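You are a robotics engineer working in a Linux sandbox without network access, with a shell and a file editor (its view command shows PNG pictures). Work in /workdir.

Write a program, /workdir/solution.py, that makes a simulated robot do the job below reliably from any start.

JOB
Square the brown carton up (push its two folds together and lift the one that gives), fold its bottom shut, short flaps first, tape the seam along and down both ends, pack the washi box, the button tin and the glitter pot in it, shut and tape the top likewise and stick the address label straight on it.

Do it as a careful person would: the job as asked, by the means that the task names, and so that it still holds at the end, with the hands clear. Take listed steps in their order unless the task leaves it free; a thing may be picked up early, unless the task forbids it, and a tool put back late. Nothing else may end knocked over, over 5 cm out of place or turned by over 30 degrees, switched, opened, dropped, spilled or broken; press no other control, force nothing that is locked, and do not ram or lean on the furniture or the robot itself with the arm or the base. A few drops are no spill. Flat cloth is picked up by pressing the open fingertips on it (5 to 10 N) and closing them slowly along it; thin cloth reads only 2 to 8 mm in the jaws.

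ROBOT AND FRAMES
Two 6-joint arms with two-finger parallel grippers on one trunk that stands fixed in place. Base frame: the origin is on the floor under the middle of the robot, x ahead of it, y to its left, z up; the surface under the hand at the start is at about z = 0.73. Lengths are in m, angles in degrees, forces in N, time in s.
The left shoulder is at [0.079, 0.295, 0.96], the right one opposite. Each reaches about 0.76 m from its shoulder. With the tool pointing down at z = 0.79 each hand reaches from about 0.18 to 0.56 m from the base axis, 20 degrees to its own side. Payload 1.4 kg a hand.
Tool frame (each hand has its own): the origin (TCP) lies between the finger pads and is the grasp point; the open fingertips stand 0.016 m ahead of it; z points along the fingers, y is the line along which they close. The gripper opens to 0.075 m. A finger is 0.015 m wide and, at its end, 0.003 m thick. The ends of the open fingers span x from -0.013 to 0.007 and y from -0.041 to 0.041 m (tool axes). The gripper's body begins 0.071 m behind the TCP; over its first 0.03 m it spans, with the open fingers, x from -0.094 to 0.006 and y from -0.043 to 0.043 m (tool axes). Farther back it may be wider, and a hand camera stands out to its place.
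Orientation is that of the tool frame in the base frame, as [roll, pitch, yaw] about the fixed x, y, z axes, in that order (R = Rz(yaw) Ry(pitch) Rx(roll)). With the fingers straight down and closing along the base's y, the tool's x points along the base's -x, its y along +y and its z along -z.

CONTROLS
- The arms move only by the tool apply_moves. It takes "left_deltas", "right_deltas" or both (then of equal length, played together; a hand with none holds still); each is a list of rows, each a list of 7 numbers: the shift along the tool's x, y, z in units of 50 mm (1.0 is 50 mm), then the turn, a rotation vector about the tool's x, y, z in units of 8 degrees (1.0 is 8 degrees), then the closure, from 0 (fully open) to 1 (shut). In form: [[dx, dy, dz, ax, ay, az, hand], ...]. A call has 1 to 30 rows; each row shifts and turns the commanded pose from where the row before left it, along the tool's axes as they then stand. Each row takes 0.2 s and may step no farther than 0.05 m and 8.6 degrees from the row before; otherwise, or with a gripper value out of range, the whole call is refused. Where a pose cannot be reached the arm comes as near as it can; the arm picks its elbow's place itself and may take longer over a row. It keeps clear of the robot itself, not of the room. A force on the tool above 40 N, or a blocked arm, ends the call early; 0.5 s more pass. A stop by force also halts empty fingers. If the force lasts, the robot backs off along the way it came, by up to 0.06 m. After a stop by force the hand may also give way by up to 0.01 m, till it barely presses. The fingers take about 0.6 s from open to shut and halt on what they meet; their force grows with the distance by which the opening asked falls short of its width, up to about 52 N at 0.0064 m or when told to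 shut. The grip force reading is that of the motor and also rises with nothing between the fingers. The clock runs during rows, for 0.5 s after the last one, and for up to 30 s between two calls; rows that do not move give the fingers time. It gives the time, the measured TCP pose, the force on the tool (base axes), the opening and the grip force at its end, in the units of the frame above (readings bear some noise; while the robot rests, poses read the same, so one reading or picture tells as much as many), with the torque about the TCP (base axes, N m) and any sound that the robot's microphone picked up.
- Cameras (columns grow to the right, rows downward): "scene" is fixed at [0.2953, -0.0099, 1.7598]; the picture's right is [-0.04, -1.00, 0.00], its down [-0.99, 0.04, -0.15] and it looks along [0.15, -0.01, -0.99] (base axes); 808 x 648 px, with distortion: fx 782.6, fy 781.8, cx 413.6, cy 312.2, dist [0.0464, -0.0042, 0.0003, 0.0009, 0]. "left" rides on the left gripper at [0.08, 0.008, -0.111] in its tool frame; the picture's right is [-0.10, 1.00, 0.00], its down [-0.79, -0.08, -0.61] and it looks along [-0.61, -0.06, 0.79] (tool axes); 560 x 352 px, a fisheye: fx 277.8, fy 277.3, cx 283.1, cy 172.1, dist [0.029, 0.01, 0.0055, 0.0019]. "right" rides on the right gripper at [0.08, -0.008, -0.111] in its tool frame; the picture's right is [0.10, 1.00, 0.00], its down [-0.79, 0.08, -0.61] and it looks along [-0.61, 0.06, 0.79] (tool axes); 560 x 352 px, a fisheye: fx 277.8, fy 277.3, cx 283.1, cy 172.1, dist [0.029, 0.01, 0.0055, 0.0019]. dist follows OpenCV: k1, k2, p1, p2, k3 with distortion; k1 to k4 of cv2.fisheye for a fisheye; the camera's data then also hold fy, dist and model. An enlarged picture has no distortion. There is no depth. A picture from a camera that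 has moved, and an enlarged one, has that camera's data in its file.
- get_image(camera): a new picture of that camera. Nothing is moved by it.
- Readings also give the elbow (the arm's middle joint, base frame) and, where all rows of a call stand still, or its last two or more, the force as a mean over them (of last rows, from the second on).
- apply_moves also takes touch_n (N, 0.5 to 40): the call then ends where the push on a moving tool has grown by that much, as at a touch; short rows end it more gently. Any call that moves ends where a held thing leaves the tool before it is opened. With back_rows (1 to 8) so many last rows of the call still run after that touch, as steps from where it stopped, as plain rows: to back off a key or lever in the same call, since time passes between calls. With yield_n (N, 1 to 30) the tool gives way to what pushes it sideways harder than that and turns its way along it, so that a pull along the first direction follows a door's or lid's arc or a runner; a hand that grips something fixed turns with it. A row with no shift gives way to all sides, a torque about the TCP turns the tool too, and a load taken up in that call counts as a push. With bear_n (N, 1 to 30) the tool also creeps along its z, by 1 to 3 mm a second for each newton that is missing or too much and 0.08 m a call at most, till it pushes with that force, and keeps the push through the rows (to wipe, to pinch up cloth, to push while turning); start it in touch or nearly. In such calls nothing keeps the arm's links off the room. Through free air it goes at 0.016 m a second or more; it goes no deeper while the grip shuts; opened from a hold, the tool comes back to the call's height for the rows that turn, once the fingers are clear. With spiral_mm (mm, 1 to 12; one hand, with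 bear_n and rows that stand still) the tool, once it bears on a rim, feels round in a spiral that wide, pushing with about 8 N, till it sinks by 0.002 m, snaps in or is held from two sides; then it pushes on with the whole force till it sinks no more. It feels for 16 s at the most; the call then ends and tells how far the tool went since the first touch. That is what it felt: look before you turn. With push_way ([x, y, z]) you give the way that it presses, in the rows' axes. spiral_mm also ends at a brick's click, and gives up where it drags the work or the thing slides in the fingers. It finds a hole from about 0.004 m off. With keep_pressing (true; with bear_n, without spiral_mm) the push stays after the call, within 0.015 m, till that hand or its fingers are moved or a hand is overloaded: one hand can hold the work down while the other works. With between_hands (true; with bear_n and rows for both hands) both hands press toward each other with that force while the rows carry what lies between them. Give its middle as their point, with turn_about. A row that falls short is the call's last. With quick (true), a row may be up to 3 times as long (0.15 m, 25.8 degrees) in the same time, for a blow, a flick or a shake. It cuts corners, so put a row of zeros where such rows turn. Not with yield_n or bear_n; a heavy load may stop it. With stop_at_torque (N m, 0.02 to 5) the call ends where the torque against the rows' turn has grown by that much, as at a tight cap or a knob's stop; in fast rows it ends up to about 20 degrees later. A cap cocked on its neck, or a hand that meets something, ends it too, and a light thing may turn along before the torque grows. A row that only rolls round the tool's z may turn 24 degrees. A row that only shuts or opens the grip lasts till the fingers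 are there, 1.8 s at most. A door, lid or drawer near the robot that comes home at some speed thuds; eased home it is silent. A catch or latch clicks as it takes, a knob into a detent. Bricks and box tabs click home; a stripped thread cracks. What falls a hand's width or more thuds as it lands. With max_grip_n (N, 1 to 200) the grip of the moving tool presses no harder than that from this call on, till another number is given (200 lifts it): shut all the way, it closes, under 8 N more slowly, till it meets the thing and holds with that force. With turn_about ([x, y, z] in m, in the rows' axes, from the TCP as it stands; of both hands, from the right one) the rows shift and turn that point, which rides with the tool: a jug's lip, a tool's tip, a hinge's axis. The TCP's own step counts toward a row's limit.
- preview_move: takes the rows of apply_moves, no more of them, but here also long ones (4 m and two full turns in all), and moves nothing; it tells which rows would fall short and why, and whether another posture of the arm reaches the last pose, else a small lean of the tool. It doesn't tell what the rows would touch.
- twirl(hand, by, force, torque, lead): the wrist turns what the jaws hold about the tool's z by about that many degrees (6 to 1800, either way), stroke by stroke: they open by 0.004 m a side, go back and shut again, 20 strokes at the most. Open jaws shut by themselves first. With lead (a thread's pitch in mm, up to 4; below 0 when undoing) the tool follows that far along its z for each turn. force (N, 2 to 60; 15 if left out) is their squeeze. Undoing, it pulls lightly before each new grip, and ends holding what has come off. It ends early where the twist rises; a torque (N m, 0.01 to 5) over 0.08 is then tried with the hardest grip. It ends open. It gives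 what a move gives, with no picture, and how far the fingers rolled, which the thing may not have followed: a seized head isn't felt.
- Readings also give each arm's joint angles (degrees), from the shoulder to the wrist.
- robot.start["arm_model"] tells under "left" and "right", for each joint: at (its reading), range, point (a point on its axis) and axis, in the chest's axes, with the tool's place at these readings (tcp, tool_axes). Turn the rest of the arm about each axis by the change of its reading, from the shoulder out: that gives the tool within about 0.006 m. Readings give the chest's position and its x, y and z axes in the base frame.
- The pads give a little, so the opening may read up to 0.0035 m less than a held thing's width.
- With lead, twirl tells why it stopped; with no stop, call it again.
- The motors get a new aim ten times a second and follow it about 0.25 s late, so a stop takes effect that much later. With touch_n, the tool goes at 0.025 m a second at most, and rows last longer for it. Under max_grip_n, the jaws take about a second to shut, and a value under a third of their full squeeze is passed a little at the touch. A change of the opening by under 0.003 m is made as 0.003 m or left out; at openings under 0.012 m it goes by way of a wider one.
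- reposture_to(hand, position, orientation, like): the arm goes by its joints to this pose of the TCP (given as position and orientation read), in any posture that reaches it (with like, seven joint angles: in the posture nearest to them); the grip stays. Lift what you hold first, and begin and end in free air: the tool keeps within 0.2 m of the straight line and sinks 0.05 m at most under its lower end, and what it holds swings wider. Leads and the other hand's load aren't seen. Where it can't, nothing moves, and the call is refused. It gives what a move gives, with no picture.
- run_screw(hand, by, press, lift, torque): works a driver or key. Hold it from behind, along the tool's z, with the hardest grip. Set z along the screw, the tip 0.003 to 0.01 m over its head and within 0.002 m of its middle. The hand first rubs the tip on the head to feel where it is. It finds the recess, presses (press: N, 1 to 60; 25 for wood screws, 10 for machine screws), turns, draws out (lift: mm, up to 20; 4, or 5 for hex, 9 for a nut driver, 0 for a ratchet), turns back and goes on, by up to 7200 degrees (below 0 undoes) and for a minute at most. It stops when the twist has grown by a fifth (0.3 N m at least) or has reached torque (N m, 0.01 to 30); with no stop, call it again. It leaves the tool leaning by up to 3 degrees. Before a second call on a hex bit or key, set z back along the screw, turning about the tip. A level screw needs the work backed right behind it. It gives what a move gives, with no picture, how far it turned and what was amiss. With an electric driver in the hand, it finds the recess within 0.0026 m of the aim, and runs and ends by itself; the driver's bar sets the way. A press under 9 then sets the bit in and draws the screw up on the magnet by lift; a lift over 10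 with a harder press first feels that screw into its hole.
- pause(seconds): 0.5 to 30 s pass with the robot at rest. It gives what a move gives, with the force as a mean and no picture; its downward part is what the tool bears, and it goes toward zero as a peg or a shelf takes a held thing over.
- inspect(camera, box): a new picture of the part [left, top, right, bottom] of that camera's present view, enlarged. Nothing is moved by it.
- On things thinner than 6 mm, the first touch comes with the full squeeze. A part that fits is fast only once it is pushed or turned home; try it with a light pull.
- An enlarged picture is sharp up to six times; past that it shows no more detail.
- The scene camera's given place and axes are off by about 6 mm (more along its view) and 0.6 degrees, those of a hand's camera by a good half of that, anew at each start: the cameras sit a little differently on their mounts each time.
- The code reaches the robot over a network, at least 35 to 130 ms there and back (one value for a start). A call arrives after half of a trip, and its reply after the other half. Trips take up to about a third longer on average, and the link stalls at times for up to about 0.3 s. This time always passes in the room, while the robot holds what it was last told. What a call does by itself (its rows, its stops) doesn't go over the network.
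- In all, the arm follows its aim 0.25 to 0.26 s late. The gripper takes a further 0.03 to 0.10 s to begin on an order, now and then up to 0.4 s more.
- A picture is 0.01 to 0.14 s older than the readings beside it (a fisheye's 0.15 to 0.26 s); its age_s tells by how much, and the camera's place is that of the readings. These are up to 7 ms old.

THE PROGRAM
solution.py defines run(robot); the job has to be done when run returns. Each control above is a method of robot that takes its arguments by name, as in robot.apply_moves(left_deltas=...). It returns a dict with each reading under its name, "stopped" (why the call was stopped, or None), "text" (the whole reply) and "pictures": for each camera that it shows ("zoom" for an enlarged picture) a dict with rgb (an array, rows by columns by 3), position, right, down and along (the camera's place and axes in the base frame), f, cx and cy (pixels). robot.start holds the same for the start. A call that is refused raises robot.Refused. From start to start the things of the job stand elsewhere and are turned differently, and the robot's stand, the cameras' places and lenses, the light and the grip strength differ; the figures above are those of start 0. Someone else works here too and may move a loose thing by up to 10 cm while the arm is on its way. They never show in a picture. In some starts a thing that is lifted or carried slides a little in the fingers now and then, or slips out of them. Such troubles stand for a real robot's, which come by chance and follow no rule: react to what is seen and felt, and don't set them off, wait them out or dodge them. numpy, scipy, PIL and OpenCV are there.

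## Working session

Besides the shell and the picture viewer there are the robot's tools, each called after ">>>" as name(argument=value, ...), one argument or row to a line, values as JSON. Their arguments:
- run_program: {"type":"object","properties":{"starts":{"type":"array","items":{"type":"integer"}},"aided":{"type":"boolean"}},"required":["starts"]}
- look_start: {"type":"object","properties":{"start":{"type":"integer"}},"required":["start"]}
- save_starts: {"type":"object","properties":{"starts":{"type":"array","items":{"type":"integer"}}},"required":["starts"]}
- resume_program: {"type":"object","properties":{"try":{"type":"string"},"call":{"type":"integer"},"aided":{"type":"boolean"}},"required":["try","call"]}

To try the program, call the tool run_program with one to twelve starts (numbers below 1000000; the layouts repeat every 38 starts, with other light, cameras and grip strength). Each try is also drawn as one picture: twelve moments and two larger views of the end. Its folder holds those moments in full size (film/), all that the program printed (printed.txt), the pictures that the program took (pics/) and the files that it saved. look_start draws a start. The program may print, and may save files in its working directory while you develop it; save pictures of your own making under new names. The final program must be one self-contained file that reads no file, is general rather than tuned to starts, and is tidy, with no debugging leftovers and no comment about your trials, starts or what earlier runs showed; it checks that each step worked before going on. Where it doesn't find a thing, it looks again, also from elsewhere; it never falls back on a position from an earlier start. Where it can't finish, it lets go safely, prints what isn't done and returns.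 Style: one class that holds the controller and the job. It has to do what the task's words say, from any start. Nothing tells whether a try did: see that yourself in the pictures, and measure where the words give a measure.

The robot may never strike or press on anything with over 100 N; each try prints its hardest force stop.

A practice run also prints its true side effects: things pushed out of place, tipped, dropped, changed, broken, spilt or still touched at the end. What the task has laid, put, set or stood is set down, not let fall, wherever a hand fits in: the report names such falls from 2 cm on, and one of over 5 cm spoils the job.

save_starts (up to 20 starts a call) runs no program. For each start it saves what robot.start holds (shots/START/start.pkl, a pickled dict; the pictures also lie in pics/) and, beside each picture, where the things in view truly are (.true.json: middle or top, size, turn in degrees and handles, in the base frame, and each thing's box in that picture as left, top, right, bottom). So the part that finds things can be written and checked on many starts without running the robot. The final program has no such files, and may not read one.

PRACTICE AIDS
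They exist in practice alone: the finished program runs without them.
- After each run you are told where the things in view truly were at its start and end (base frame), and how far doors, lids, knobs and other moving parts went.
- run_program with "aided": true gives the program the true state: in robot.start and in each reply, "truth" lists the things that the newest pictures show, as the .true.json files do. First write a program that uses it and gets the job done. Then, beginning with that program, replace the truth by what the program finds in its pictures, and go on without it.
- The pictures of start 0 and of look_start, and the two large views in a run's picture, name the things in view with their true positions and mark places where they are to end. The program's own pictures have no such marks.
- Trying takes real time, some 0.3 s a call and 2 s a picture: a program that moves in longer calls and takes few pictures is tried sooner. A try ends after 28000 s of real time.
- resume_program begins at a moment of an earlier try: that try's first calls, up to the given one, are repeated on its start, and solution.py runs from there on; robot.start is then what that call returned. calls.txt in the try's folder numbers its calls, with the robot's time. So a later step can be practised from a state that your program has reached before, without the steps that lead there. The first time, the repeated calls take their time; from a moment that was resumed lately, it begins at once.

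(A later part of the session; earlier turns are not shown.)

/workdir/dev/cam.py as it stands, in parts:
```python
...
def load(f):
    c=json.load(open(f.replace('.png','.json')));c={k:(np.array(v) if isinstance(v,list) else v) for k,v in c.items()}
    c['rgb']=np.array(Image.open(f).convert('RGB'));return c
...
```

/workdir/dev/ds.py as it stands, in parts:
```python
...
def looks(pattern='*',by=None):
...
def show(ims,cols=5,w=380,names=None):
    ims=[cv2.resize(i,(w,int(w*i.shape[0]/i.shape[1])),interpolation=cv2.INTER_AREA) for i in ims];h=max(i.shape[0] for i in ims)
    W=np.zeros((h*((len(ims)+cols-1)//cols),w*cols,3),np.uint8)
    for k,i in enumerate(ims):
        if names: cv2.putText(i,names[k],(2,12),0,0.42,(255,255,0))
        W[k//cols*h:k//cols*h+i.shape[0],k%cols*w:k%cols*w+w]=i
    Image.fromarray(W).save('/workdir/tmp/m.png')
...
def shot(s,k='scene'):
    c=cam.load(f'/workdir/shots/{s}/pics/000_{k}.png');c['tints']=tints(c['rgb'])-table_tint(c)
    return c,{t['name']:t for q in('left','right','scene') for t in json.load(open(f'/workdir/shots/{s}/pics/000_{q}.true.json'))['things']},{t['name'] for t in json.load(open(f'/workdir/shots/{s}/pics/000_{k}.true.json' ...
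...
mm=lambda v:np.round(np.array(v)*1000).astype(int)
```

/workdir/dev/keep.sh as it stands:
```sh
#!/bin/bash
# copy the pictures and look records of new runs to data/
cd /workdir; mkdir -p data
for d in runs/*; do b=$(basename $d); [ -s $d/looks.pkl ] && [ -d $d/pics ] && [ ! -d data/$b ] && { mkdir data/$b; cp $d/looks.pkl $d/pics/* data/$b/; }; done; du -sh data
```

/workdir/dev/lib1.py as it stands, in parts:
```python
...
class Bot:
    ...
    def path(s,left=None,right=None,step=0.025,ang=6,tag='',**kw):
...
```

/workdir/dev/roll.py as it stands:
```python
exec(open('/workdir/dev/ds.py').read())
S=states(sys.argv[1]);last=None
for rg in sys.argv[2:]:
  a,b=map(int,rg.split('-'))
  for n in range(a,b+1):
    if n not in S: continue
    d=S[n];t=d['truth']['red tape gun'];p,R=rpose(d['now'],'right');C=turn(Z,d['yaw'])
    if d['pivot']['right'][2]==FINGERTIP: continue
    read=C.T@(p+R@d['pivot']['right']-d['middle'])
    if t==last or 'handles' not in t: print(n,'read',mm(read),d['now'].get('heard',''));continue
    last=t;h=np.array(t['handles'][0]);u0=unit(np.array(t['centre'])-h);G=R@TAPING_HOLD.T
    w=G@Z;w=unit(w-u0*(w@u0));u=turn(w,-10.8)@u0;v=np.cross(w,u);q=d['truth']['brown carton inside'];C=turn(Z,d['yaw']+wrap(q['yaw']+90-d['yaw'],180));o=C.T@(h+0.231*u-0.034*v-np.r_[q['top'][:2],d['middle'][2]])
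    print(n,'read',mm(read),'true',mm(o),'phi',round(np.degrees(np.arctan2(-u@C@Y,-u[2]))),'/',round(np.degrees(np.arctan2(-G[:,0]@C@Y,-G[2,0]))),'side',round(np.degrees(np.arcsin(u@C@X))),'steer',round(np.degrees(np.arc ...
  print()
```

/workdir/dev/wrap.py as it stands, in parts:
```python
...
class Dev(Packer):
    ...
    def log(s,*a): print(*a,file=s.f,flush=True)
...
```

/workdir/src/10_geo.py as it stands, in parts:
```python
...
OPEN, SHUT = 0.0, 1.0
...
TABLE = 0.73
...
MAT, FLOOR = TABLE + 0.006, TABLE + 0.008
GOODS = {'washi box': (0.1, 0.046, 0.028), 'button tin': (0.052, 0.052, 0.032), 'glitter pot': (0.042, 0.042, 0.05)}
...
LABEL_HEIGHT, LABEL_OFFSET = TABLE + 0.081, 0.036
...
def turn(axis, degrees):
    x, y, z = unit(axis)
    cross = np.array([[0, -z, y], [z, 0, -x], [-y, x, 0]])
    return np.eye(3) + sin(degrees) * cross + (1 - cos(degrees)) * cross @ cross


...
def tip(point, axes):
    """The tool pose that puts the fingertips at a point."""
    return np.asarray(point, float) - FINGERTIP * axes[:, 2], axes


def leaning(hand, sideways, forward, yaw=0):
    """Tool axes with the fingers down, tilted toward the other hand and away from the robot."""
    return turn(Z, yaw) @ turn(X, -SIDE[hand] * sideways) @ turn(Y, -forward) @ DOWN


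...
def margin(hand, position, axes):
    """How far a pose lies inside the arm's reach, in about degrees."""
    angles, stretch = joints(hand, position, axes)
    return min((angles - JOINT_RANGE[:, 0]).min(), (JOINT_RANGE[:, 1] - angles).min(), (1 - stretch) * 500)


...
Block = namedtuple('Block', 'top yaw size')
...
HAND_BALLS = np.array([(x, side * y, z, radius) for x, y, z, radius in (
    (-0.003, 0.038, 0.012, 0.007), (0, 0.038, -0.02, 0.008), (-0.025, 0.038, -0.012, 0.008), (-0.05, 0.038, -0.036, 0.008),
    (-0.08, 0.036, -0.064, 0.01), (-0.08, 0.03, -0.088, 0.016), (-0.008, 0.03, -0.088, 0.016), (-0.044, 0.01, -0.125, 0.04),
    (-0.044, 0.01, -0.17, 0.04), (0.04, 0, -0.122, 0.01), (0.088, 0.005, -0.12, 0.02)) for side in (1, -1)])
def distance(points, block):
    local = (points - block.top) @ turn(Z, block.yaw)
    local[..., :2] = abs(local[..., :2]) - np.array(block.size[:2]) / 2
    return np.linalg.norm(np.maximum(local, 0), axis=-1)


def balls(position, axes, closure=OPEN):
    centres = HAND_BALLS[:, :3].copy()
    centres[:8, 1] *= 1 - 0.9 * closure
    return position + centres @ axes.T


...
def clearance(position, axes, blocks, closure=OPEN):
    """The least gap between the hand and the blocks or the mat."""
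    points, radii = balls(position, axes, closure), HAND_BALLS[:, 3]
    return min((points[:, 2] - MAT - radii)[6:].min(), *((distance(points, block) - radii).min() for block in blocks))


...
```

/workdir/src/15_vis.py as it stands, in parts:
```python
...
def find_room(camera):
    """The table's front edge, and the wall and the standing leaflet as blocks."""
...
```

>>> run_program(
  starts=[22,13,5,0,12,18],
  aided=true,
)

```text
start 22: the program ran to its end; ended at 1559 s after 764 calls; force stops 0; side effects: none; picture: runs/085_start22/film.png
truly, at the start (base frame, m): brown carton middle [0.484, -0.094, 0.732], turned -91.0 degrees; washi box middle [0.57, 0.227, 0.75], turned -108.0 degrees; brown carton inside top [0.442, -0.094, 0.813], turned -91.0 degrees; button tin middle [0.664, 0.248, 0.752], turned -95.0 degrees; glitter pot middle [0.641, 0.162, 0.761], turned -105.0 degrees; address label middle [0.765, 0.175, 0.811], turned -105.0 degrees; brown carton left bottom flap middle [0.4, -0.063, 0.738], turned to 0.0 degrees (shut 90.0, open 0.0); brown carton front bottom flap middle [0.395, -0.093, 0.732], turned to 0.0 degrees (shut 90.0, open 0.0); brown carton back bottom flap middle [0.393, -0.253, 0.741], turned to 0.0 degrees (shut 90.0, open 0.0); brown carton left wall middle [0.485, -0.064, 0.738], turned to 2.0 degrees (shut 90.0, open 0.0); brown carton back wall middle [0.482, -0.254, 0.741], turned to 178.0 degrees (shut 90.0, open 0.0); brown carton left top flap middle [0.57, -0.065, 0.738], turned to 0.0 degrees (shut 90.0, open 0.0); brown carton front top flap middle [0.573, -0.095, 0.732], turned to 0.0 degrees (shut 90.0, open 0.0); brown carton back top flap middle [0.571, -0.255, 0.741], turned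 to 0.0 degrees (shut 90.0, open 0.0)
truly, at the end (base frame, m): brown carton middle [0.542, -0.094, 0.78], turned -58.0 degrees; glitter pot middle [0.441, -0.146, 0.759], turned -99.0 degrees; address label middle [0.439, -0.161, 0.83], turned -149.0 degrees
truly, parts that move: brown carton left bottom flap turns from 90 (shut) to 0 (open) degrees: 0 at the start, 0 to 129 on the way, 89.7 at the end; brown carton front bottom flap turns from 90 (shut) to 0 (open) degrees: 0 at the start, -1.5 to 90.3 on the way, 90 at the end; brown carton back bottom flap turns from 90 (shut) to 0 (open) degrees: 0 at the start, -18.9 to 90.3 on the way, 90 at the end; brown carton left wall turns from 90 (shut) to 0 (open) degrees: 2 at the start, 2 to 135 on the way, 90.1 at the end; brown carton back wall turns from 90 (shut) to 0 (open) degrees: 178 at the start, 45 to 178 on the way, 89.9 at the end; brown carton left top flap turns from 90 (shut) to 0 (open) degrees: 0 at the start, -0.3 to 121.3 on the way, 89.9 at the end; brown carton front top flap turns from 90 (shut) to 0 (open) degrees: 0 at the start, -8 to 90.3 on the way, 90.2 at the end; brown carton back top flap turns from 90 (shut) to 0 (open) degrees: 0 at the start, -26.8 to 90.3 on the way, 90.2 at the end

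start 13: the program ran to its end; ended at 316 s after 179 calls; force stops 1, the hardest at 40 N; side effects: none; picture: runs/085_start13/film.png
truly, at the start (base frame, m): brown carton middle [0.43, -0.195, 0.732], turned -97.0 degrees; washi box middle [0.442, 0.074, 0.75], turned -70.0 degrees; brown carton inside top [0.388, -0.189, 0.813], turned -97.0 degrees; button tin middle [0.503, 0.149, 0.752], turned -57.0 degrees; glitter pot middle [0.538, 0.066, 0.761], turned -67.0 degrees; address label middle [0.628, 0.153, 0.811], turned -67.0 degrees; brown carton left bottom flap middle [0.349, -0.154, 0.738], turned to 0.0 degrees (shut 90.0, open 0.0); brown carton front bottom flap middle [0.342, -0.184, 0.732], turned to 0.0 degrees (shut 90.0, open 0.0); brown carton left wall middle [0.434, -0.165, 0.738], turned to 2.0 degrees (shut 90.0, open 0.0); brown carton back bottom flap middle [0.322, -0.342, 0.741], turned to 0.0 degrees (shut 90.0, open 0.0); brown carton left top flap middle [0.518, -0.175, 0.738], turned to 0.0 degrees (shut 90.0, open 0.0); card mat middle [0.562, 0.125, 0.733], turned -67.0 degrees; brown carton front top flap middle [0.518, -0.206, 0.732], turned to 0.0 degrees (shut 90.0, open 0.0); brown carton back wall middle [0.41, -0.353, 0.741], turned to 178.0 degrees (shut 90.0, open 0.0); brown carton right bottom flap middle [0.322, -0.373, 0.735], turned to -0.0 degrees (shut 90.0, open 0.0); brown carton right wall middle [0.407, -0.383, 0.735], turned to 2.0 degrees (shut 90.0, open 0.0)
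truly, at the end (base frame, m): brown carton middle [0.448, -0.154, 0.735], turned -99.0 degrees; washi box middle [0.444, 0.025, 0.75], turned -74.0 degrees; brown carton inside top [0.406, -0.15, 0.817], turned -99.0 degrees; button tin middle [0.503, 0.111, 0.752], turned -49.0 degrees; glitter pot middle [0.561, 0.062, 0.761], turned -58.0 degrees; address label middle [0.626, 0.134, 0.811], turned -59.0 degrees
truly, parts that move: brown carton left bottom flap turns from 90 (shut) to 0 (open) degrees: 0 at the start, -0.1 to 0.4 on the way, 0 at the end; brown carton front bottom flap turns from 90 (shut) to 0 (open) degrees: 0 at the start, 0 to 0.6 on the way, 0.5 at the end; brown carton left wall turns from 90 (shut) to 0 (open) degrees: 2 at the start, 2 to 68.8 on the way, 10.3 at the end; brown carton back bottom flap turns from 90 (shut) to 0 (open) degrees: 0 at the start, 0 to 0.6 on the way, 0.4 at the end; brown carton left top flap turns from 90 (shut) to 0 (open) degrees: 0 at the start, -0.3 to 0.1 on the way, -0.2 at the end; brown carton front top flap turns from 90 (shut) to 0 (open) degrees: 0 at the start, 0 to 2.5 on the way, 0.9 at the end; brown carton back wall turns from 90 (shut) to 0 (open) degrees: 178 at the start, 111.2 to 178 on the way, 169.7 at the end; brown carton right bottom flap turns from 90 (shut) to 0 (open) degrees: -0 at the start, -0.2 to 0.4 on the way, 0.3 at the end
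Stopped because squaring the carton did not work. Not done: open carton, close bottom, turn carton over, pack goods, close top, stick label, put gun back

start 5: the program ran to its end; ended at 405 s after 222 calls; force stops 6, the hardest at 57 N; side effects: none; picture: runs/085_start5/film.png
truly, at the start (base frame, m): brown carton middle [0.417, -0.164, 0.732], turned -106.0 degrees; washi box middle [0.311, 0.07, 0.75], turned -56.0 degrees; brown carton inside top [0.377, -0.153, 0.813], turned -106.0 degrees; button tin middle [0.353, 0.157, 0.752], turned -43.0 degrees; glitter pot middle [0.406, 0.084, 0.761], turned -53.0 degrees; address label middle [0.473, 0.19, 0.811], turned -53.0 degrees; brown carton left bottom flap middle [0.343, -0.112, 0.738], turned to 0.0 degrees (shut 90.0, open 0.0); brown carton front bottom flap middle [0.332, -0.14, 0.732], turned to 0.0 degrees (shut 90.0, open 0.0); brown carton left wall middle [0.425, -0.135, 0.738], turned to 2.0 degrees (shut 90.0, open 0.0); card mat middle [0.416, 0.147, 0.733], turned -53.0 degrees; brown carton left top flap middle [0.507, -0.158, 0.738], turned to 0.0 degrees (shut 90.0, open 0.0); brown carton back bottom flap middle [0.288, -0.294, 0.741], turned to 0.0 degrees (shut 90.0, open 0.0); brown carton back wall middle [0.374, -0.318, 0.741], turned to 178.0 degrees (shut 90.0, open 0.0); brown carton front top flap middle [0.503, -0.188, 0.732], turned to 0.0 degrees (shut 90.0, open 0.0); label feeder middle [0.494, 0.206, 0.773], turned -53.0 degrees; brown carton back top flap middle [0.459, -0.342, 0.741], turned to 0.0 degrees (shut 90.0, open 0.0)
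truly, at the end (base frame, m): brown carton middle [0.339, -0.219, 0.859], turned -28.0 degrees; washi box middle [0.311, 0.07, 0.75], turned -57.0 degrees; brown carton inside top [0.378, -0.147, 0.901], turned -28.0 degrees; button tin middle [0.353, 0.157, 0.752], turned -44.0 degrees; glitter pot middle [0.406, 0.084, 0.761], turned -54.0 degrees; address label middle [0.473, 0.19, 0.811], turned -54.0 degrees; label feeder middle [0.494, 0.206, 0.773], turned -54.0 degrees; card mat middle [0.416, 0.147, 0.733], turned -54.0 degrees; brown carton left bottom flap middle [0.319, -0.14, 0.944], turned to 3.6 degrees (shut 90.0, open 0.0)
truly, parts that move: brown carton left bottom flap turns from 90 (shut) to 0 (open) degrees: 0 at the start, 0 to 3.8 on the way, 3.6 at the end; brown carton front bottom flap turns from 90 (shut) to 0 (open) degrees: 0 at the start, -4.1 to 1.3 on the way, -1.2 at the end; brown carton left wall turns from 90 (shut) to 0 (open) degrees: 2 at the start, 2 to 115.9 on the way, 47.2 at the end; brown carton left top flap turns from 90 (shut) to 0 (open) degrees: 0 at the start, 0 to 0.4 on the way, 0.4 at the end; brown carton back bottom flap turns from 90 (shut) to 0 (open) degrees: 0 at the start, -17.4 to 12.7 on the way, -1.4 at the end; brown carton back wall turns from 90 (shut) to 0 (open) degrees: 178 at the start, 64.1 to 178 on the way, 132.8 at the end; brown carton front top flap turns from 90 (shut) to 0 (open) degrees: 0 at the start, -6.8 to 0.9 on the way, -6.7 at the end; brown carton back top flap turns from 90 (shut) to 0 (open) degrees: 0 at the start, 0 to 9.9 on the way, 0.6 at the end
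Stopped because the carton could not be brought into place. Not done: close bottom, turn carton over, pack goods, close top, stick label, put gun back

start 0: the program ran to its end; ended at 1423 s after 686 calls; force stops 0; side effects: none; picture: runs/085_start0/film.png
truly, at the start (base frame, m): brown carton middle [0.472, -0.069, 0.732], turned -83.0 degrees; washi box middle [0.386, 0.161, 0.75], turned -55.0 degrees; brown carton inside top [0.43, -0.075, 0.813], turned -83.0 degrees; button tin middle [0.426, 0.249, 0.752], turned -42.0 degrees; glitter pot middle [0.481, 0.178, 0.761], turned -52.0 degrees; address label middle [0.546, 0.285, 0.811], turned -52.0 degrees; brown carton left bottom flap middle [0.384, -0.05, 0.738], turned to 0.0 degrees (shut 90.0, open 0.0); brown carton front bottom flap middle [0.384, -0.081, 0.732], turned to 0.0 degrees (shut 90.0, open 0.0); brown carton left wall middle [0.468, -0.04, 0.738], turned to 2.0 degrees (shut 90.0, open 0.0); card mat middle [0.489, 0.241, 0.733], turned -52.0 degrees; brown carton back bottom flap middle [0.404, -0.239, 0.741], turned to 0.0 degrees (shut 90.0, open 0.0); brown carton back wall middle [0.492, -0.228, 0.741], turned to 178.0 degrees (shut 90.0, open 0.0); label feeder middle [0.566, 0.301, 0.773], turned -52.0 degrees; brown carton left top flap middle [0.553, -0.029, 0.738], turned to 0.0 degrees (shut 90.0, open 0.0); brown carton front top flap middle [0.56, -0.058, 0.732], turned to 0.0 degrees (shut 90.0, open 0.0); brown carton back top flap middle [0.581, -0.217, 0.741], turned to 0.0 degrees (shut 90.0, open 0.0)
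truly, at the end (base frame, m): brown carton middle [0.541, -0.106, 0.78], turned -60.0 degrees; brown carton inside top [0.47, -0.146, 0.738], turned -60.0 degrees; glitter pot middle [0.44, -0.151, 0.758], turned -16.0 degrees; address label middle [0.441, -0.163, 0.83], turned -150.0 degrees; card mat middle [0.489, 0.241, 0.733], turned -52.0 degrees; label feeder middle [0.566, 0.301, 0.773], turned -52.0 degrees
truly, parts that move: brown carton left bottom flap turns from 90 (shut) to 0 (open) degrees: 0 at the start, 0 to 118.2 on the way, 89.7 at the end; brown carton front bottom flap turns from 90 (shut) to 0 (open) degrees: 0 at the start, 0 to 90.3 on the way, 90 at the end; brown carton left wall turns from 90 (shut) to 0 (open) degrees: 2 at the start, 2 to 135 on the way, 89.7 at the end; brown carton back bottom flap turns from 90 (shut) to 0 (open) degrees: 0 at the start, -14.5 to 90.3 on the way, 90 at the end; brown carton back wall turns from 90 (shut) to 0 (open) degrees: 178 at the start, 45 to 178 on the way, 90.3 at the end; brown carton left top flap turns from 90 (shut) to 0 (open) degrees: 0 at the start, 0 to 111.8 on the way, 89.9 at the end; brown carton front top flap turns from 90 (shut) to 0 (open) degrees: 0 at the start, -4.8 to 90.3 on the way, 90.2 at the end; brown carton back top flap turns from 90 (shut) to 0 (open) degrees: 0 at the start, -12.9 to 90.3 on the way, 90.2 at the end

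start 12: the program ran to its end; ended at 208 s after 127 calls; force stops 3, the hardest at 50 N; side effects: goods board was pushed out of place; picture: runs/085_start12/film.png
truly, at the start (base frame, m): washi box middle [0.477, 0.251, 0.75], turned -173.0 degrees; brown carton inside top [0.391, -0.195, 0.813], turned -90.0 degrees; button tin middle [0.536, 0.175, 0.752], turned -160.0 degrees; glitter pot middle [0.447, 0.16, 0.761], turned -170.0 degrees; address label middle [0.511, 0.052, 0.811], turned -170.0 degrees; brown carton left bottom flap middle [0.349, -0.165, 0.738], turned to 0.0 degrees (shut 90.0, open 0.0); brown carton front bottom flap middle [0.345, -0.195, 0.732], turned to 0.0 degrees (shut 90.0, open 0.0); brown carton left wall middle [0.434, -0.165, 0.738], turned to 2.0 degrees (shut 90.0, open 0.0); label feeder middle [0.515, 0.027, 0.773], turned -170.0 degrees; brown carton back bottom flap middle [0.345, -0.355, 0.741], turned to 0.0 degrees (shut 90.0, open 0.0); brown carton left top flap middle [0.519, -0.165, 0.738], turned to 0.0 degrees (shut 90.0, open 0.0); card mat middle [0.499, 0.123, 0.733], turned -170.0 degrees; brown carton front top flap middle [0.522, -0.195, 0.732], turned to 0.0 degrees (shut 90.0, open 0.0); brown carton back wall middle [0.434, -0.355, 0.741], turned to 178.0 degrees (shut 90.0, open 0.0); brown carton right bottom flap middle [0.349, -0.385, 0.735], turned to -0.0 degrees (shut 90.0, open 0.0); brown carton right wall middle [0.434, -0.385, 0.735], turned to 2.0 degrees (shut 90.0, open 0.0)
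truly, at the end (base frame, m): brown carton middle [0.448, -0.277, 0.732], turned -93.0 degrees; washi box middle [0.393, 0.183, 0.75], turned -153.0 degrees; brown carton inside top [0.406, -0.275, 0.813], turned -93.0 degrees; button tin middle [0.475, 0.132, 0.752], turned -140.0 degrees; glitter pot middle [0.397, 0.087, 0.761], turned -150.0 degrees; address label middle [0.494, 0.004, 0.811], turned -148.0 degrees; card mat middle [0.459, 0.07, 0.733], turned -150.0 degrees
truly, parts that move: brown carton left bottom flap turns from 90 (shut) to 0 (open) degrees: 0 at the start, 0 to 0.1 on the way, 0.1 at the end; brown carton front bottom flap turns from 90 (shut) to 0 (open) degrees: 0 at the start, 0 to 0.1 on the way, 0 at the end; brown carton left wall turns from 90 (shut) to 0 (open) degrees: 2 at the start, 2 to 45.6 on the way, 9.5 at the end; brown carton back bottom flap turns from 90 (shut) to 0 (open) degrees: 0 at the start, 0 to 0 on the way, 0 at the end; brown carton left top flap turns from 90 (shut) to 0 (open) degrees: 0 at the start, 0 to 0.1 on the way, 0.1 at the end; brown carton front top flap turns from 90 (shut) to 0 (open) degrees: 0 at the start, 0 to 0 on the way, 0 at the end; brown carton back wall turns from 90 (shut) to 0 (open) degrees: 178 at the start, 134.4 to 178 on the way, 170.5 at the end; brown carton right bottom flap turns from 90 (shut) to 0 (open) degrees: -0 at the start, -0.1 to -0 on the way, -0.1 at the end
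Stopped because squaring the carton did not work. Not done: open carton, close bottom, turn carton over, pack goods, close top, stick label, put gun back

start 18: the program ran to its end; ended at 353 s after 197 calls; force stops 1, the hardest at 44 N; side effects: none; picture: runs/085_start18/film.png
truly, at the start (base frame, m): brown carton middle [0.516, -0.13, 0.732], turned -99.0 degrees; washi box middle [0.482, 0.313, 0.75], turned -162.0 degrees; brown carton inside top [0.475, -0.123, 0.813], turned -99.0 degrees; button tin middle [0.554, 0.25, 0.752], turned -149.0 degrees; glitter pot middle [0.47, 0.218, 0.761], turned -159.0 degrees; address label middle [0.553, 0.124, 0.811], turned -159.0 degrees; card mat middle [0.528, 0.192, 0.733], turned -159.0 degrees; label feeder middle [0.562, 0.1, 0.773], turned -159.0 degrees; brown carton left bottom flap middle [0.437, -0.086, 0.738], turned to 0.0 degrees (shut 90.0, open 0.0); brown carton front bottom flap middle [0.429, -0.115, 0.732], turned to 0.0 degrees (shut 90.0, open 0.0); brown carton back bottom flap middle [0.403, -0.273, 0.741], turned to 0.0 degrees (shut 90.0, open 0.0); brown carton left wall middle [0.521, -0.1, 0.738], turned to 2.0 degrees (shut 90.0, open 0.0); brown carton back wall middle [0.491, -0.288, 0.741], turned to 178.0 degrees (shut 90.0, open 0.0); brown carton left top flap middle [0.605, -0.114, 0.738], turned to 0.0 degrees (shut 90.0, open 0.0); brown carton front top flap middle [0.604, -0.144, 0.732], turned to 0.0 degrees (shut 90.0, open 0.0)
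truly, at the end (base frame, m): brown carton middle [0.495, -0.192, 0.732], turned -84.0 degrees; washi box middle [0.48, 0.317, 0.75], turned -162.0 degrees; brown carton inside top [0.453, -0.196, 0.813], turned -84.0 degrees; button tin middle [0.552, 0.253, 0.752], turned -149.0 degrees; glitter pot middle [0.468, 0.221, 0.761], turned -160.0 degrees; address label middle [0.549, 0.134, 0.811], turned -159.0 degrees; card mat middle [0.524, 0.201, 0.733], turned -159.0 degrees; label feeder middle [0.559, 0.109, 0.773], turned -159.0 degrees
truly, parts that move: brown carton left bottom flap turns from 90 (shut) to 0 (open) degrees: 0 at the start, 0 to 0.1 on the way, 0.1 at the end; brown carton front bottom flap turns from 90 (shut) to 0 (open) degrees: 0 at the start, 0 to 0.1 on the way, 0 at the end; brown carton back bottom flap turns from 90 (shut) to 0 (open) degrees: 0 at the start, 0 to 0 on the way, 0 at the end; brown carton left wall turns from 90 (shut) to 0 (open) degrees: 2 at the start, 2 to 47.7 on the way, 10.5 at the end; brown carton back wall turns from 90 (shut) to 0 (open) degrees: 178 at the start, 132.3 to 178 on the way, 169.5 at the end; brown carton left top flap turns from 90 (shut) to 0 (open) degrees: 0 at the start, 0 to 0.1 on the way, 0.1 at the end; brown carton front top flap turns from 90 (shut) to 0 (open) degrees: 0 at the start, 0 to 0 on the way, 0 at the end; brown carton back top flap turns from 90 (shut) to 0 (open) degrees: 0 at the start, 0 to 0 on the way, 0 at the end
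Stopped because squaring the carton did not work. Not done: open carton, close bottom, turn carton over, pack goods, close top, stick label, put gun back
```

```bash
cd /workdir && dev/keep.sh; dev/sm 085_start22 '^ (taped|packed|LABEL|label plan|recover|draw)'; dev/sm 085_start0 '^ (taped|packed|LABEL|label plan|recover|draw)'; sed 's/\[ */[/g; s/  */ /g; s/-999/?/g' runs/085_start18/log.txt | awk '/square_up:sw/{p++} p==1' | grep -v "plant" | sed 's/B \[[^]]*\] T \[[^]]*\]//' | cut -c1-130 | head -50
```

```text
506M	data
 taped False [0.25, 0.2, 0.24]
 taped False [0.12, 0.43, 0.24]
 taped True [1.0, 1.0, 1.0]
 taped True [1.0, 1.0, 1.0]
 packed washi box True
 packed button tin True
 packed glitter pot True
 taped True [1.0, 0.96, 0.76]
 taped False [0.31, 0.62, 0.4]
 taped True [1.0, 1.0, 1.0]
 label plan ('left', (0, 0, -1), 10, ([0.47, -0.15, 0.73]), (211.25003179499996), 1)
 LABEL (([-5, -3]), (-2.1)) 0.68 true [-1 -3 5] -2.3 2
 LABEL (([-5, -3]), (-2.2)) 0.69 true [-1 -3 5] -1.3 1
 LABEL (([-1, 1]), (0.3)) 0.62 true [4 1 5] 0.7 0
 taped True [1.0, 1.0, 1.0]
 taped True [1.0, 1.0, 1.0]
 packed washi box True
 packed button tin True
 packed glitter pot True
 taped False [0.96, 0.17, 0.03]
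 taped True [1.0, 1.0, 1.0]
 taped True [1.0, 1.0, 1.0]
 label plan ('left', (0, 0, -1), 10, ([0.47, -0.15, 0.73]), (210.34195063980098), 1)
 LABEL (([-14, 1]), (0.6)) 0.66 true [-10 -2 7] 1.1 5
 LABEL (([2, 3]), (1.0)) 0.62 true [6 0 10] 2.1 12
 60 90 square_up:sw l [479 -41 893] e [-2 0 3] [-1 0 -1] F [-8 7 -2] o 0 m 7 
```

View /workdir/runs/085_start22/film.png

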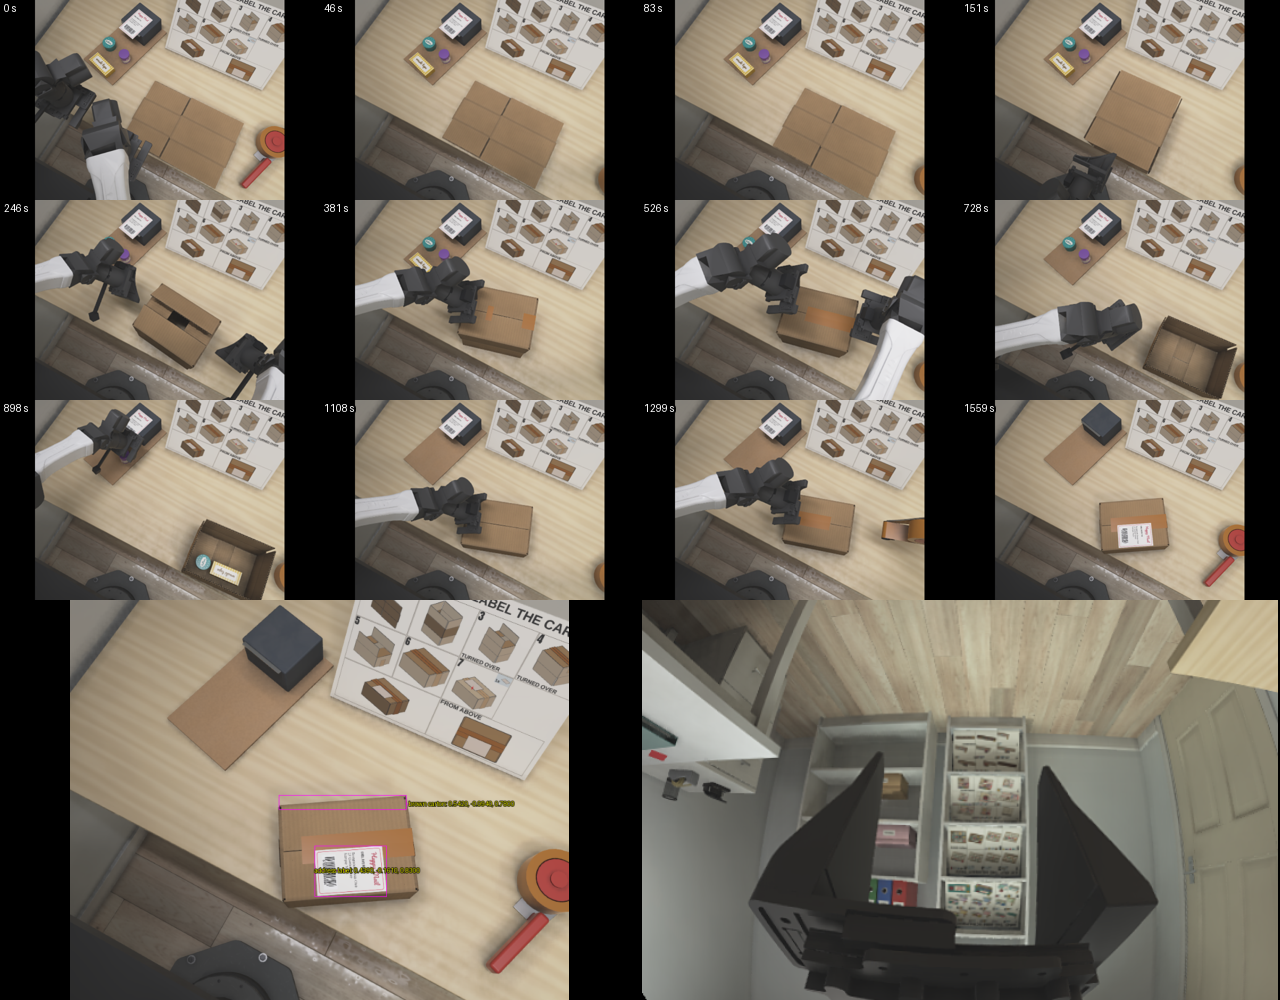

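```bash
cd /workdir && export OMP_NUM_THREADS=1; python3 - <<'E'
exec(open('/workdir/dev/ds.py').read())
I=[];N=[]
for d in looks('085*','half_taped'):
    if d['cam']=='right': I.append(d['camera']['rgb'][40:300,130:440].copy());N.append(d['name'])
show(I,6,300,N)
E
for r in 085_start22 085_start0; do grep "tape_half:sw" runs/$r/log.txt | cut -c1-4 | tr -d '\n'; echo; done
```

```text
147 194 240 310 550 621 668 
152 223 469 523 594 
```

View /workdir/tmp/m.png

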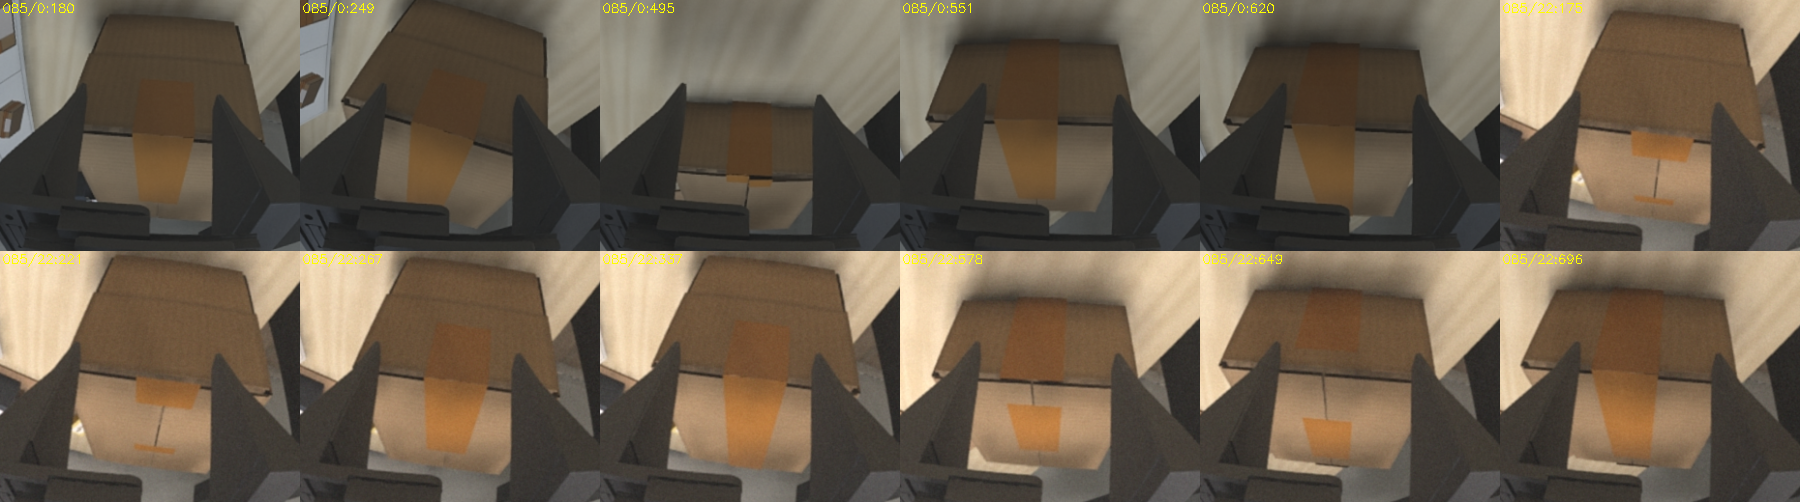

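```bash
cd /workdir && export OMP_NUM_THREADS=1; sed -i "s/,'phi',round.*'cy',round(q\['yaw'\]),q.get('tilt'),/,'F',mm(C.T@d['now']['right_contact_force']\/1000),'c',mm(C.T@(np.array(q['top'])-d['middle']))[:2],/" dev/roll.py; (python3 dev/roll.py 085_start22 149-160 242-252 552-563 623-634; python3 dev/roll.py 085_start0 471-481 ) | sed 's/\[ */[/g; s/  */ /g'
```

```text
149 read [-2 -161 -63] true [15 -162 -63] F [0 -2 -2] c [-9 -1] 
150 read [3 -114 -58] true [19 -125 -61] F [0 -11 -6] c [-9 -1] 
151 read [4 -113 -17] true [21 -125 -22] F [1 -9 -8] c [-9 -1] 
152 read [4 -116 -13] true [20 -125 -18] F [2 -5 -6] c [-9 -1] 
153 read [4 -119 -6] true [21 -124 -8] F [4 -7 -2] c [-9 -1] 
154 read [5 -119 -2] true [21 -124 -5] F [0 -3 -7] c [-9 -1] 
155 read [5 -119 4] true [20 -124 2] F [0 -3 -6] c [-9 -1] 
156 read [5 -111 13] true [21 -115 11] F [1 -2 -6] c [-9 -1] 
157 read [-3 -101 19] true [12 -103 17] F [0 1 -7] c [-9 -1] 
158 read [-6 -94 14] true [10 -94 15] F [3 -4 3] c [-9 -1] rip
159 read [-1 -82 11] true [16 -79 15] F [-4 1 4] c [-9 -1] rip
160 read [6 32 13] true [20 34 15] F [2 -3 8] c [-8 -1] snap

242 read [-14 -162 -63] true [-8 -160 -61] F [-1 -1 -2] c [0 -4] 
243 read [-12 -116 -58] true [-5 -125 -61] F [2 -12 -4] c [0 -4] 
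244 read [-9 -115 -17] true [-2 -126 -22] F [0 -9 -8] c [0 -4] rip
245 read [-9 -118 -13] true [-3 -125 -17] F [1 -5 -7] c [0 -4] rip
246 read [-8 -121 -6] true [0 -126 -9] F [0 -3 -7] c [0 -4] 
247 read [-7 -121 -1] true [-1 -125 -2] F [1 -3 -8] c [0 -4] 
248 read [-7 -115 9] true [0 -117 8] F [0 -3 -6] c [0 -4] rip
249 read [-12 -106 15] true [-5 -108 14] F [-1 0 -7] c [0 -4] 
250 read [-18 -93 13] true [-12 -90 14] F [3 -4 4] c [0 -4] 
251 read [-15 -86 10] true [-11 -82 14] F [3 -4 7] c [1 -4] rip
252 read [-6 31 11] true [0 33 15] F [2 -2 8] c [1 -4] rip, rip, rip

552 read [-11 -162 -61] true [-8 -163 -58] F [0 -1 -2] c [2 1] 
553 read [-12 -113 -57] true [-9 -125 -59] F [3 -12 -5] c [2 1] rip
554 read [-10 -113 -16] true [-8 -125 -20] F [1 -9 -9] c [2 1] rip, snap, rip
555 read [-9 -115 -12] true [-8 -126 -16] F [3 -8 -4] c [2 1] rip
556 read [-8 -118 -4] true [-5 -126 -7] F [2 -5 -6] c [2 1] 
557 read [-9 -119 -1] true [-7 -125 -3] F [2 -4 -7] c [2 1] 
558 read [-7 -118 5] true [-6 -125 2] F [0 -3 -8] c [2 1] 
559 read [-9 -111 13] true [-6 -115 12] F [1 -1 -6] c [2 1] 
560 read [-16 -99 18] true [-14 -102 18] F [0 0 -6] c [2 1] 
561 read [-19 -91 15] true [-18 -93 15] F [3 -3 1] c [2 1] 
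562 read [-16 -80 12] true [-13 -78 16] F [2 -4 7] c [2 1] 
563 read [-7 33 13] true [-7 32 15] F [2 -3 8] c [2 1] snap, rip, rip, rip

623 read [-16 -162 -64] true [-14 -153 -63] F [-3 2 -3] c [8 -10] 
624 read [-9 -121 -60] true [-9 -125 -64] F [3 -14 -5] c [8 -10] rip
625 read [-7 -121 -20] true [-8 -124 -24] F [1 -10 -7] c [8 -10] rip, snap, rip
626 read [-10 -125 -13] true [-8 -125 -18] F [0 -4 -7] c [8 -10] 
627 read [-8 -128 -6] true [-8 -124 -10] F [0 -3 -8] c [8 -10] 
628 read [-8 -128 -2] true [-8 -126 -6] F [1 -3 -8] c [8 -10] 
629 read [-8 -128 3] true [-9 -124 0] F [0 -3 -7] c [8 -10] 
630 read [-7 -121 12] true [-9 -115 11] F [0 -3 -5] c [8 -10] 
631 read [-16 -106 18] true [-18 -98 16] F [1 0 -8] c [8 -10] 
632 read [-19 -97 15] true [-21 -88 16] F [3 -4 2] c [8 -10] 
633 read [-16 -87 12] true [-17 -75 16] F [2 -4 8] c [8 -10] 
634 read [-5 32 14] true [-10 42 16] F [2 -3 7] c [8 -10] snap, rip, rip

471 read [-3 -161 -63] true [-6 -158 -58] F [-3 2 -2] c [2 -1] 
472 read [-8 -89 -53] true [-6 -125 -48] F [4 -8 -6] c [1 34] rip
473 read [-5 -89 -10] true [-4 -125 -5] F [-1 -6 -8] c [1 34] snap, rip, rip
474 read [1 -89 -10] true [2 -126 -5] F [4 -9 -4] c [1 34] 
475 read [2 -91 -5] true [1 -123 1] F [3 -4 -6] c [1 34] 
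476 read [2 -84 5] true [2 -117 10] F [0 -2 -7] c [1 34] 
477 read [2 -84 9] true [2 -118 13] F [1 -2 -6] c [1 34] 
478 read [1 -84 3] true [1 -118 8] F [2 -7 1] c [1 34] rip
479 read [-10 -90 -16] true [-9 -124 -12] F [3 -4 -4] c [1 34] 
480 read [-15 -37 -32] true [-10 -124 -31] F [5 -8 -4] c [-3 81] rip
481 read [10 -27 123] true [12 -106 127] F [-4 2 -6] c [-2 83] rip, snap
```

```bash
cd /workdir && export OMP_NUM_THREADS=1; cat > dev/lg2 <<'E'
#!/bin/bash
# dev/lg2 RUN FROM TO [width]
cd /workdir; sed 's/\[ */[/g; s/  */ /g; s/-999/?/g; s/^ //' runs/$1/log.txt | awk -v a=$2 -v b=$3 '$1~/^[0-9]+$/{p=($1>=a&&$1<=b)} p' | cut -c1-${4:-125}
E
chmod +x dev/lg2; dev/lg2 085_start0 457 473 | grep -E "hold|wall"; for r in 085_start0 085_start22; do sed 's/\[ */[/g; s/  */ /g' runs/$r/log.txt | grep -A1 "hold_down:tr" | grep "hold_down:mo" | cut -c1-90; done; dev/lg2 085_start18 60 84 | grep -v plant | sed 's/B \[[^]]*\] T \[[^]]*\]//'
```

```text
457 942 hold_down:mo l [434 -79 890] e [-7 5 -1] [1 1 1] F [0 1 3] o 75 m 63 
458 943 hold_down:tr l [441 -85 891] e [0 -1 0] [0 0 0] F [-6 3 0] o 75 m 63 
459 947 hold_down:mo l [450 -91 827] e [9 -7 -4] [-2 -2 -1] F [-1 1 14] o 75 m 69 
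wall 90 B [90,90,90,90] T [90,90,85,90] [0.466,-0.15,0.738] 108.0 90
wall 90 B [90,90,90,90] T [90,90,86,90] [0.466,-0.15,0.738] 108.0 90
wall 90 B [90,90,90,90] T [90,90,86,90] [0.455,-0.117,0.738] 106.0 90
142 279 hold_down:mo l [458 -81 907] e [3 -2 -4] [-1 -1 0] F [-2 0 17] o 75 m 51 
213 428 hold_down:mo l [473 -76 904] e [10 4 -7] [1 -2 0] F [-4 5 16] o 75 m 49 
459 947 hold_down:mo l [450 -91 827] e [9 -7 -4] [-2 -2 -1] F [-1 1 14] o 75 m 69 
513 1058 hold_down:mo l [452 -80 824] e [-1 1 -7] [0 0 0] F [-9 7 24] o 74 m 67 
584 1208 hold_down:mo l [460 -78 824] e [1 2 -7] [0 -1 0] F [-8 6 23] o 74 m 65 
137 271 hold_down:mo l [461 -83 911] e [5 -3 0] [-1 -1 0] F [-4 4 21] o 74 m 50 
184 365 hold_down:mo l [460 -75 910] e [2 1 -1] [0 -1 0] F [-5 6 23] o 75 m 50 
230 457 hold_down:mo l [462 -78 910] e [1 1 -1] [0 -1 0] F [-5 5 23] o 75 m 48 
300 601 hold_down:mo l [465 -78 907] e [1 2 -4] [1 0 0] F [-6 7 24] o 75 m 48 
540 1102 hold_down:mo l [453 -89 829] e [2 -2 -2] [-1 -1 0] F [-5 5 25] o 74 m 67 
611 1250 hold_down:mo l [457 -84 828] e [-1 -2 -3] [0 -1 0] F [-6 5 26] o 75 m 65 
658 1344 hold_down:mo l [465 -87 826] e [-1 -1 -5] [0 0 0] F [-9 8 28] o 75 m 64 
60 90 square_up:sw l [479 -41 893] e [-2 0 3] [-1 0 -1] F [-8 7 -2] o 0 m 7 
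60 90 square_up:sw r [470 -455 891] e [0 -1 1] [-1 0 -1] F [-8 3 -1] o 0 m 6 
61 91 square_up:mo l [480 -42 760] e [-1 -1 2] [0 0 0] F [-6 6 1] o 0 m 3 
61 91 square_up:mo r [467 -454 760] e [-2 -1 2] [0 1 0] F [-7 4 1] o 0 m 16 
62 92 square_up:tr l [474 -37 753] e [-7 4 -5] [0 0 0] F [7 -5 -2] o 0 m 10 
62 92 square_up:tr r [469 -454 758] e [-1 0 0] [0 0 0] F [-1 2 0] o 0 m 16 
63 93 square_up:sh l [485 -44 744] e [4 -3 0] [-1 -1 0] F [-6 5 1] o 0 m 3 
63 93 square_up:sh r [468 -454 746] e [-1 0 2] [0 0 0] F [0 1 1] o 0 m 18 
74 104 catch_fol:mo r [472 -463 743] e [3 1 2] [1 -1 0] F [0 1 0] o 0 m 16 
75 104 catch_fol:sh r [468 -457 739] e [-1 2 -2] [1 0 0] F [7 -4 -2] o 0 m 18 
76 105 catch_fol:tr r [469 -458 740] e [0 1 -2] [0 -1 0] F [7 -4 -2] o 0 m 18 
77 106 catch_fol:sh r [470 -454 740] e [0 0 -1] [0 -1 1] F [7 -4 -1] o 0 m 19 
78 107 catch_fol:tr r [474 -455 744] e [4 -1 2] [0 -1 0] F [2 -1 0] o 0 m 18 
79 110 catch_fol:sh r [471 -409 740] e [0 -12 -2] [-3 0 1] F [5 -7 0] o 0 m 27 
wall 2  [0.44,-0.139,0.814] -92.0 0
80 115 raise_fol:mo l [477 -42 734] e [-3 -2 6] [0 1 0] F [4 -3 9] o 0 m 6 
80 115 raise_fol:mo r [478 -363 847] e [6 -1 -2] [0 -1 1] F [6 -5 0] o 0 m 13 
wall 45  [0.442,-0.142,0.814] -91.0 0
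81 119 square_up:mo l [469 -51 736] e [-6 61 0] [14 1 1] F [1 1 6] o 0 m 30 stopped in row 12 (left hand): the force on the t
81 119 square_up:mo r [473 -420 851] e [3 12 2] [2 0 -1] F [7 -4 0] o 0 m 2 stopped in row 12 (left hand): the force on the t
wall 7  [0.442,-0.156,0.813] -90.0 0
recover
82 120 recover:li l [471 -55 828] e [2 -4 -8] [0 0 0] F [2 0 -2] o 0 m 15 
82 120 recover:li r [479 -422 951] e [5 -2 0] [0 -1 0] F [0 0 -1] o 0 m 2 
83 124 park:sw l [279 283 1042] e [-1 -6 2] [0 1 0] F [1 -1 3] o 0 m 25 
83 124 park:sw r [9 -591 1038] e [1 5 -2] [1 -1 0] F [-1 -2 3] o 0 m 32 
84 inspect scene [258, 182, 806, 648]
carton L [482 -156] 0 2 [0 0 0 0] err [-2 0] -0.0
```

```bash
cd /workdir && export OMP_NUM_THREADS=1; cat > dev/lay.py <<'E'
exec(open('/workdir/dev/ds.py').read())
def layouts():
    p='/workdir/tmp/layouts.pkl'
    if not os.path.exists(p):
        L={}
        for s in range(58):
            c,T,_=shot(s)
            if 'address label' not in T or s%38 in L: continue
            e,w,l=find_room(c);t=T['address label'];L[s%38]=dict(edge=e,wall=tuple(w),leaflet=tuple(l),label=(np.r_[t['centre'][:2],LABEL_HEIGHT],t['yaw']))
        pickle.dump(L,open(p,'wb'))
    for s,d in sorted(pickle.load(open(p,'rb')).items()):
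        m,y=d['label'];R=turn(Z,y);T={'wall':Block(*d['wall']),'leaflet':Block(*d['leaflet']),'feeder':Block(m+0.014*R@Y,y,(0.12,0.142,0.075))}
        for n,o,a in(('washi box',(0,-.202,0),-3),('button tin',(-.045,-.116,0),0),('glitter pot',(.045,-.117,0),0)): T[n]=Block(np.r_[(m+R@o)[:2],MAT+GOODS[n][2]],y+a,GOODS[n])
        nearest=min(T[n].top[1]-np.hypot(*T[n].size[:2])/2 for n in(*GOODS,'feeder'));front=np.array([d['edge'],np.clip(nearest-0.19,-0.21,-0.15),TABLE])
        d['place']=np.r_[np.clip(d['edge']+min(0.2,distance(front,T['leaflet'])-0.2),0.405,0.47),front[1:]];d['things']=T
        yield s,d
E
cat > tmp/a.py <<'E'
exec(open('/workdir/dev/lay.py').read())
for s,d in layouts():
    P=d['place'];O=list(d['things'].values());spot=P+[0,0.118,0]
    c0=clearance(*tip(spot,leaning('left',32,8)),O,SHUT)
    wall=Block(P+[0,0,0.16],0,(0.256,0.24,0.16))
    def w(a,l,f,r):
        p=tip(spot+a*X,leaning('left',l,f)@turn(Z,r));B=balls(*p,SHUT)
        return min(clearance(*p,O,SHUT),(distance(B,wall)-HAND_BALLS[:,3])[6:].min()+0.015,(margin('left',*p)-3)/300)
    best=max((round(w(*q),3),q) for q in [(a,l,f,r) for a in(0,-0.025) for l in(24,32,40) for f in(-5,8,20,32) for r in range(-180,180,15)]) if c0<0.02 else ''
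    print(s,mm(P)[:2],mm(d['label'][0])[:2],d['label'][1],mm(c0),best)
E
python3 tmp/a.py
```

```text
0 [ 470 -150] [546 285] -52.0 34 
1 [ 416 -150] [319 230] 68.0 34 
2 [ 470 -153] [647 137] -77.0 -8 (np.float64(0.024), (-0.025, 32, 20, 0))
3 [ 470 -202] [539  91] 135.0 -16 (np.float64(0.018), (-0.025, 24, 32, -30))
4 [ 470 -210] [474  78] 81.0 2 (np.float64(0.011), (0, 32, 32, 15))
5 [ 405 -177] [473 190] -53.0 20 
6 [ 470 -177] [475 270] 4.0 25 
7 [ 470 -210] [540 172] -25.0 10 (np.float64(0.014), (-0.025, 32, 32, 0))
8 [ 470 -150] [595 188] -101.0 34 
9 [ 470 -172] [631 116] -110.0 34 
10 [ 470 -150] [574 350] 5.0 34 
11 [ 456 -150] [380 276] 38.0 34 
12 [ 435 -210] [511  52] -170.0 -16 (np.float64(0.021), (-0.025, 32, 32, -15))
13 [ 460 -171] [628 153] -67.0 3 (np.float64(0.024), (-0.025, 32, 20, 0))
14 [ 470 -150] [636 144] -76.0 -5 (np.float64(0.021), (-0.025, 32, 32, 0))
15 [ 434 -150] [658 143] -78.0 17 (np.float64(0.024), (0, 40, 20, 15))
16 [ 405 -150] [549 184] -97.0 34 
17 [ 443 -150] [505 196] -70.0 34 
18 [ 470 -172] [553 124] -159.0 -16 (np.float64(0.027), (-0.025, 32, 32, -30))
19 [ 470 -210] [539  79] -154.0 -16 (np.float64(0.027), (-0.025, 32, 32, -30))
20 [ 452 -190] [470 107] -170.0 -9 (np.float64(0.01), (-0.025, 32, 32, 15))
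21 [ 405 -210] [328  70] 113.0 5 (np.float64(0.017), (0, 32, -5, -15))
22 [ 470 -150] [765 175] -105.0 34 
23 [ 470 -210] [570  70] 120.0 -16 (np.float64(0.027), (-0.025, 32, 32, -30))
24 [ 460 -191] [497 155] 60.0 34 
25 [ 470 -150] [572 155] -131.0 25 
26 [ 470 -150] [561 205] 172.0 34 
27 [ 470 -210] [521  69] 110.0 -16 (np.float64(0.008), (0, 32, 32, 15))
28 [ 470 -150] [464 156] 74.0 8 (np.float64(0.018), (-0.025, 32, 32, 0))
29 [ 456 -179] [471 117] -165.0 -12 (np.float64(0.007), (-0.025, 32, 32, 15))
30 [ 470 -150] [436 217] 111.0 34 
31 [ 470 -210] [508  65] -175.0 -16 (np.float64(0.004), (-0.025, 40, 20, 45))
32 [ 462 -172] [577 124] -165.0 -4 (np.float64(0.034), (-0.025, 40, 20, 0))
33 [ 470 -150] [498 177] 120.0 18 (np.float64(0.018), (0, 32, 8, 0))
34 [ 470 -150] [413 150] 90.0 17 (np.float64(0.017), (0, 32, 8, 0))
35 [ 405 -150] [470 194] 94.0 34 
36 [ 422 -150] [542 204] -92.0 34 
37 [ 405 -150] [493 374] -12.0 34 
```

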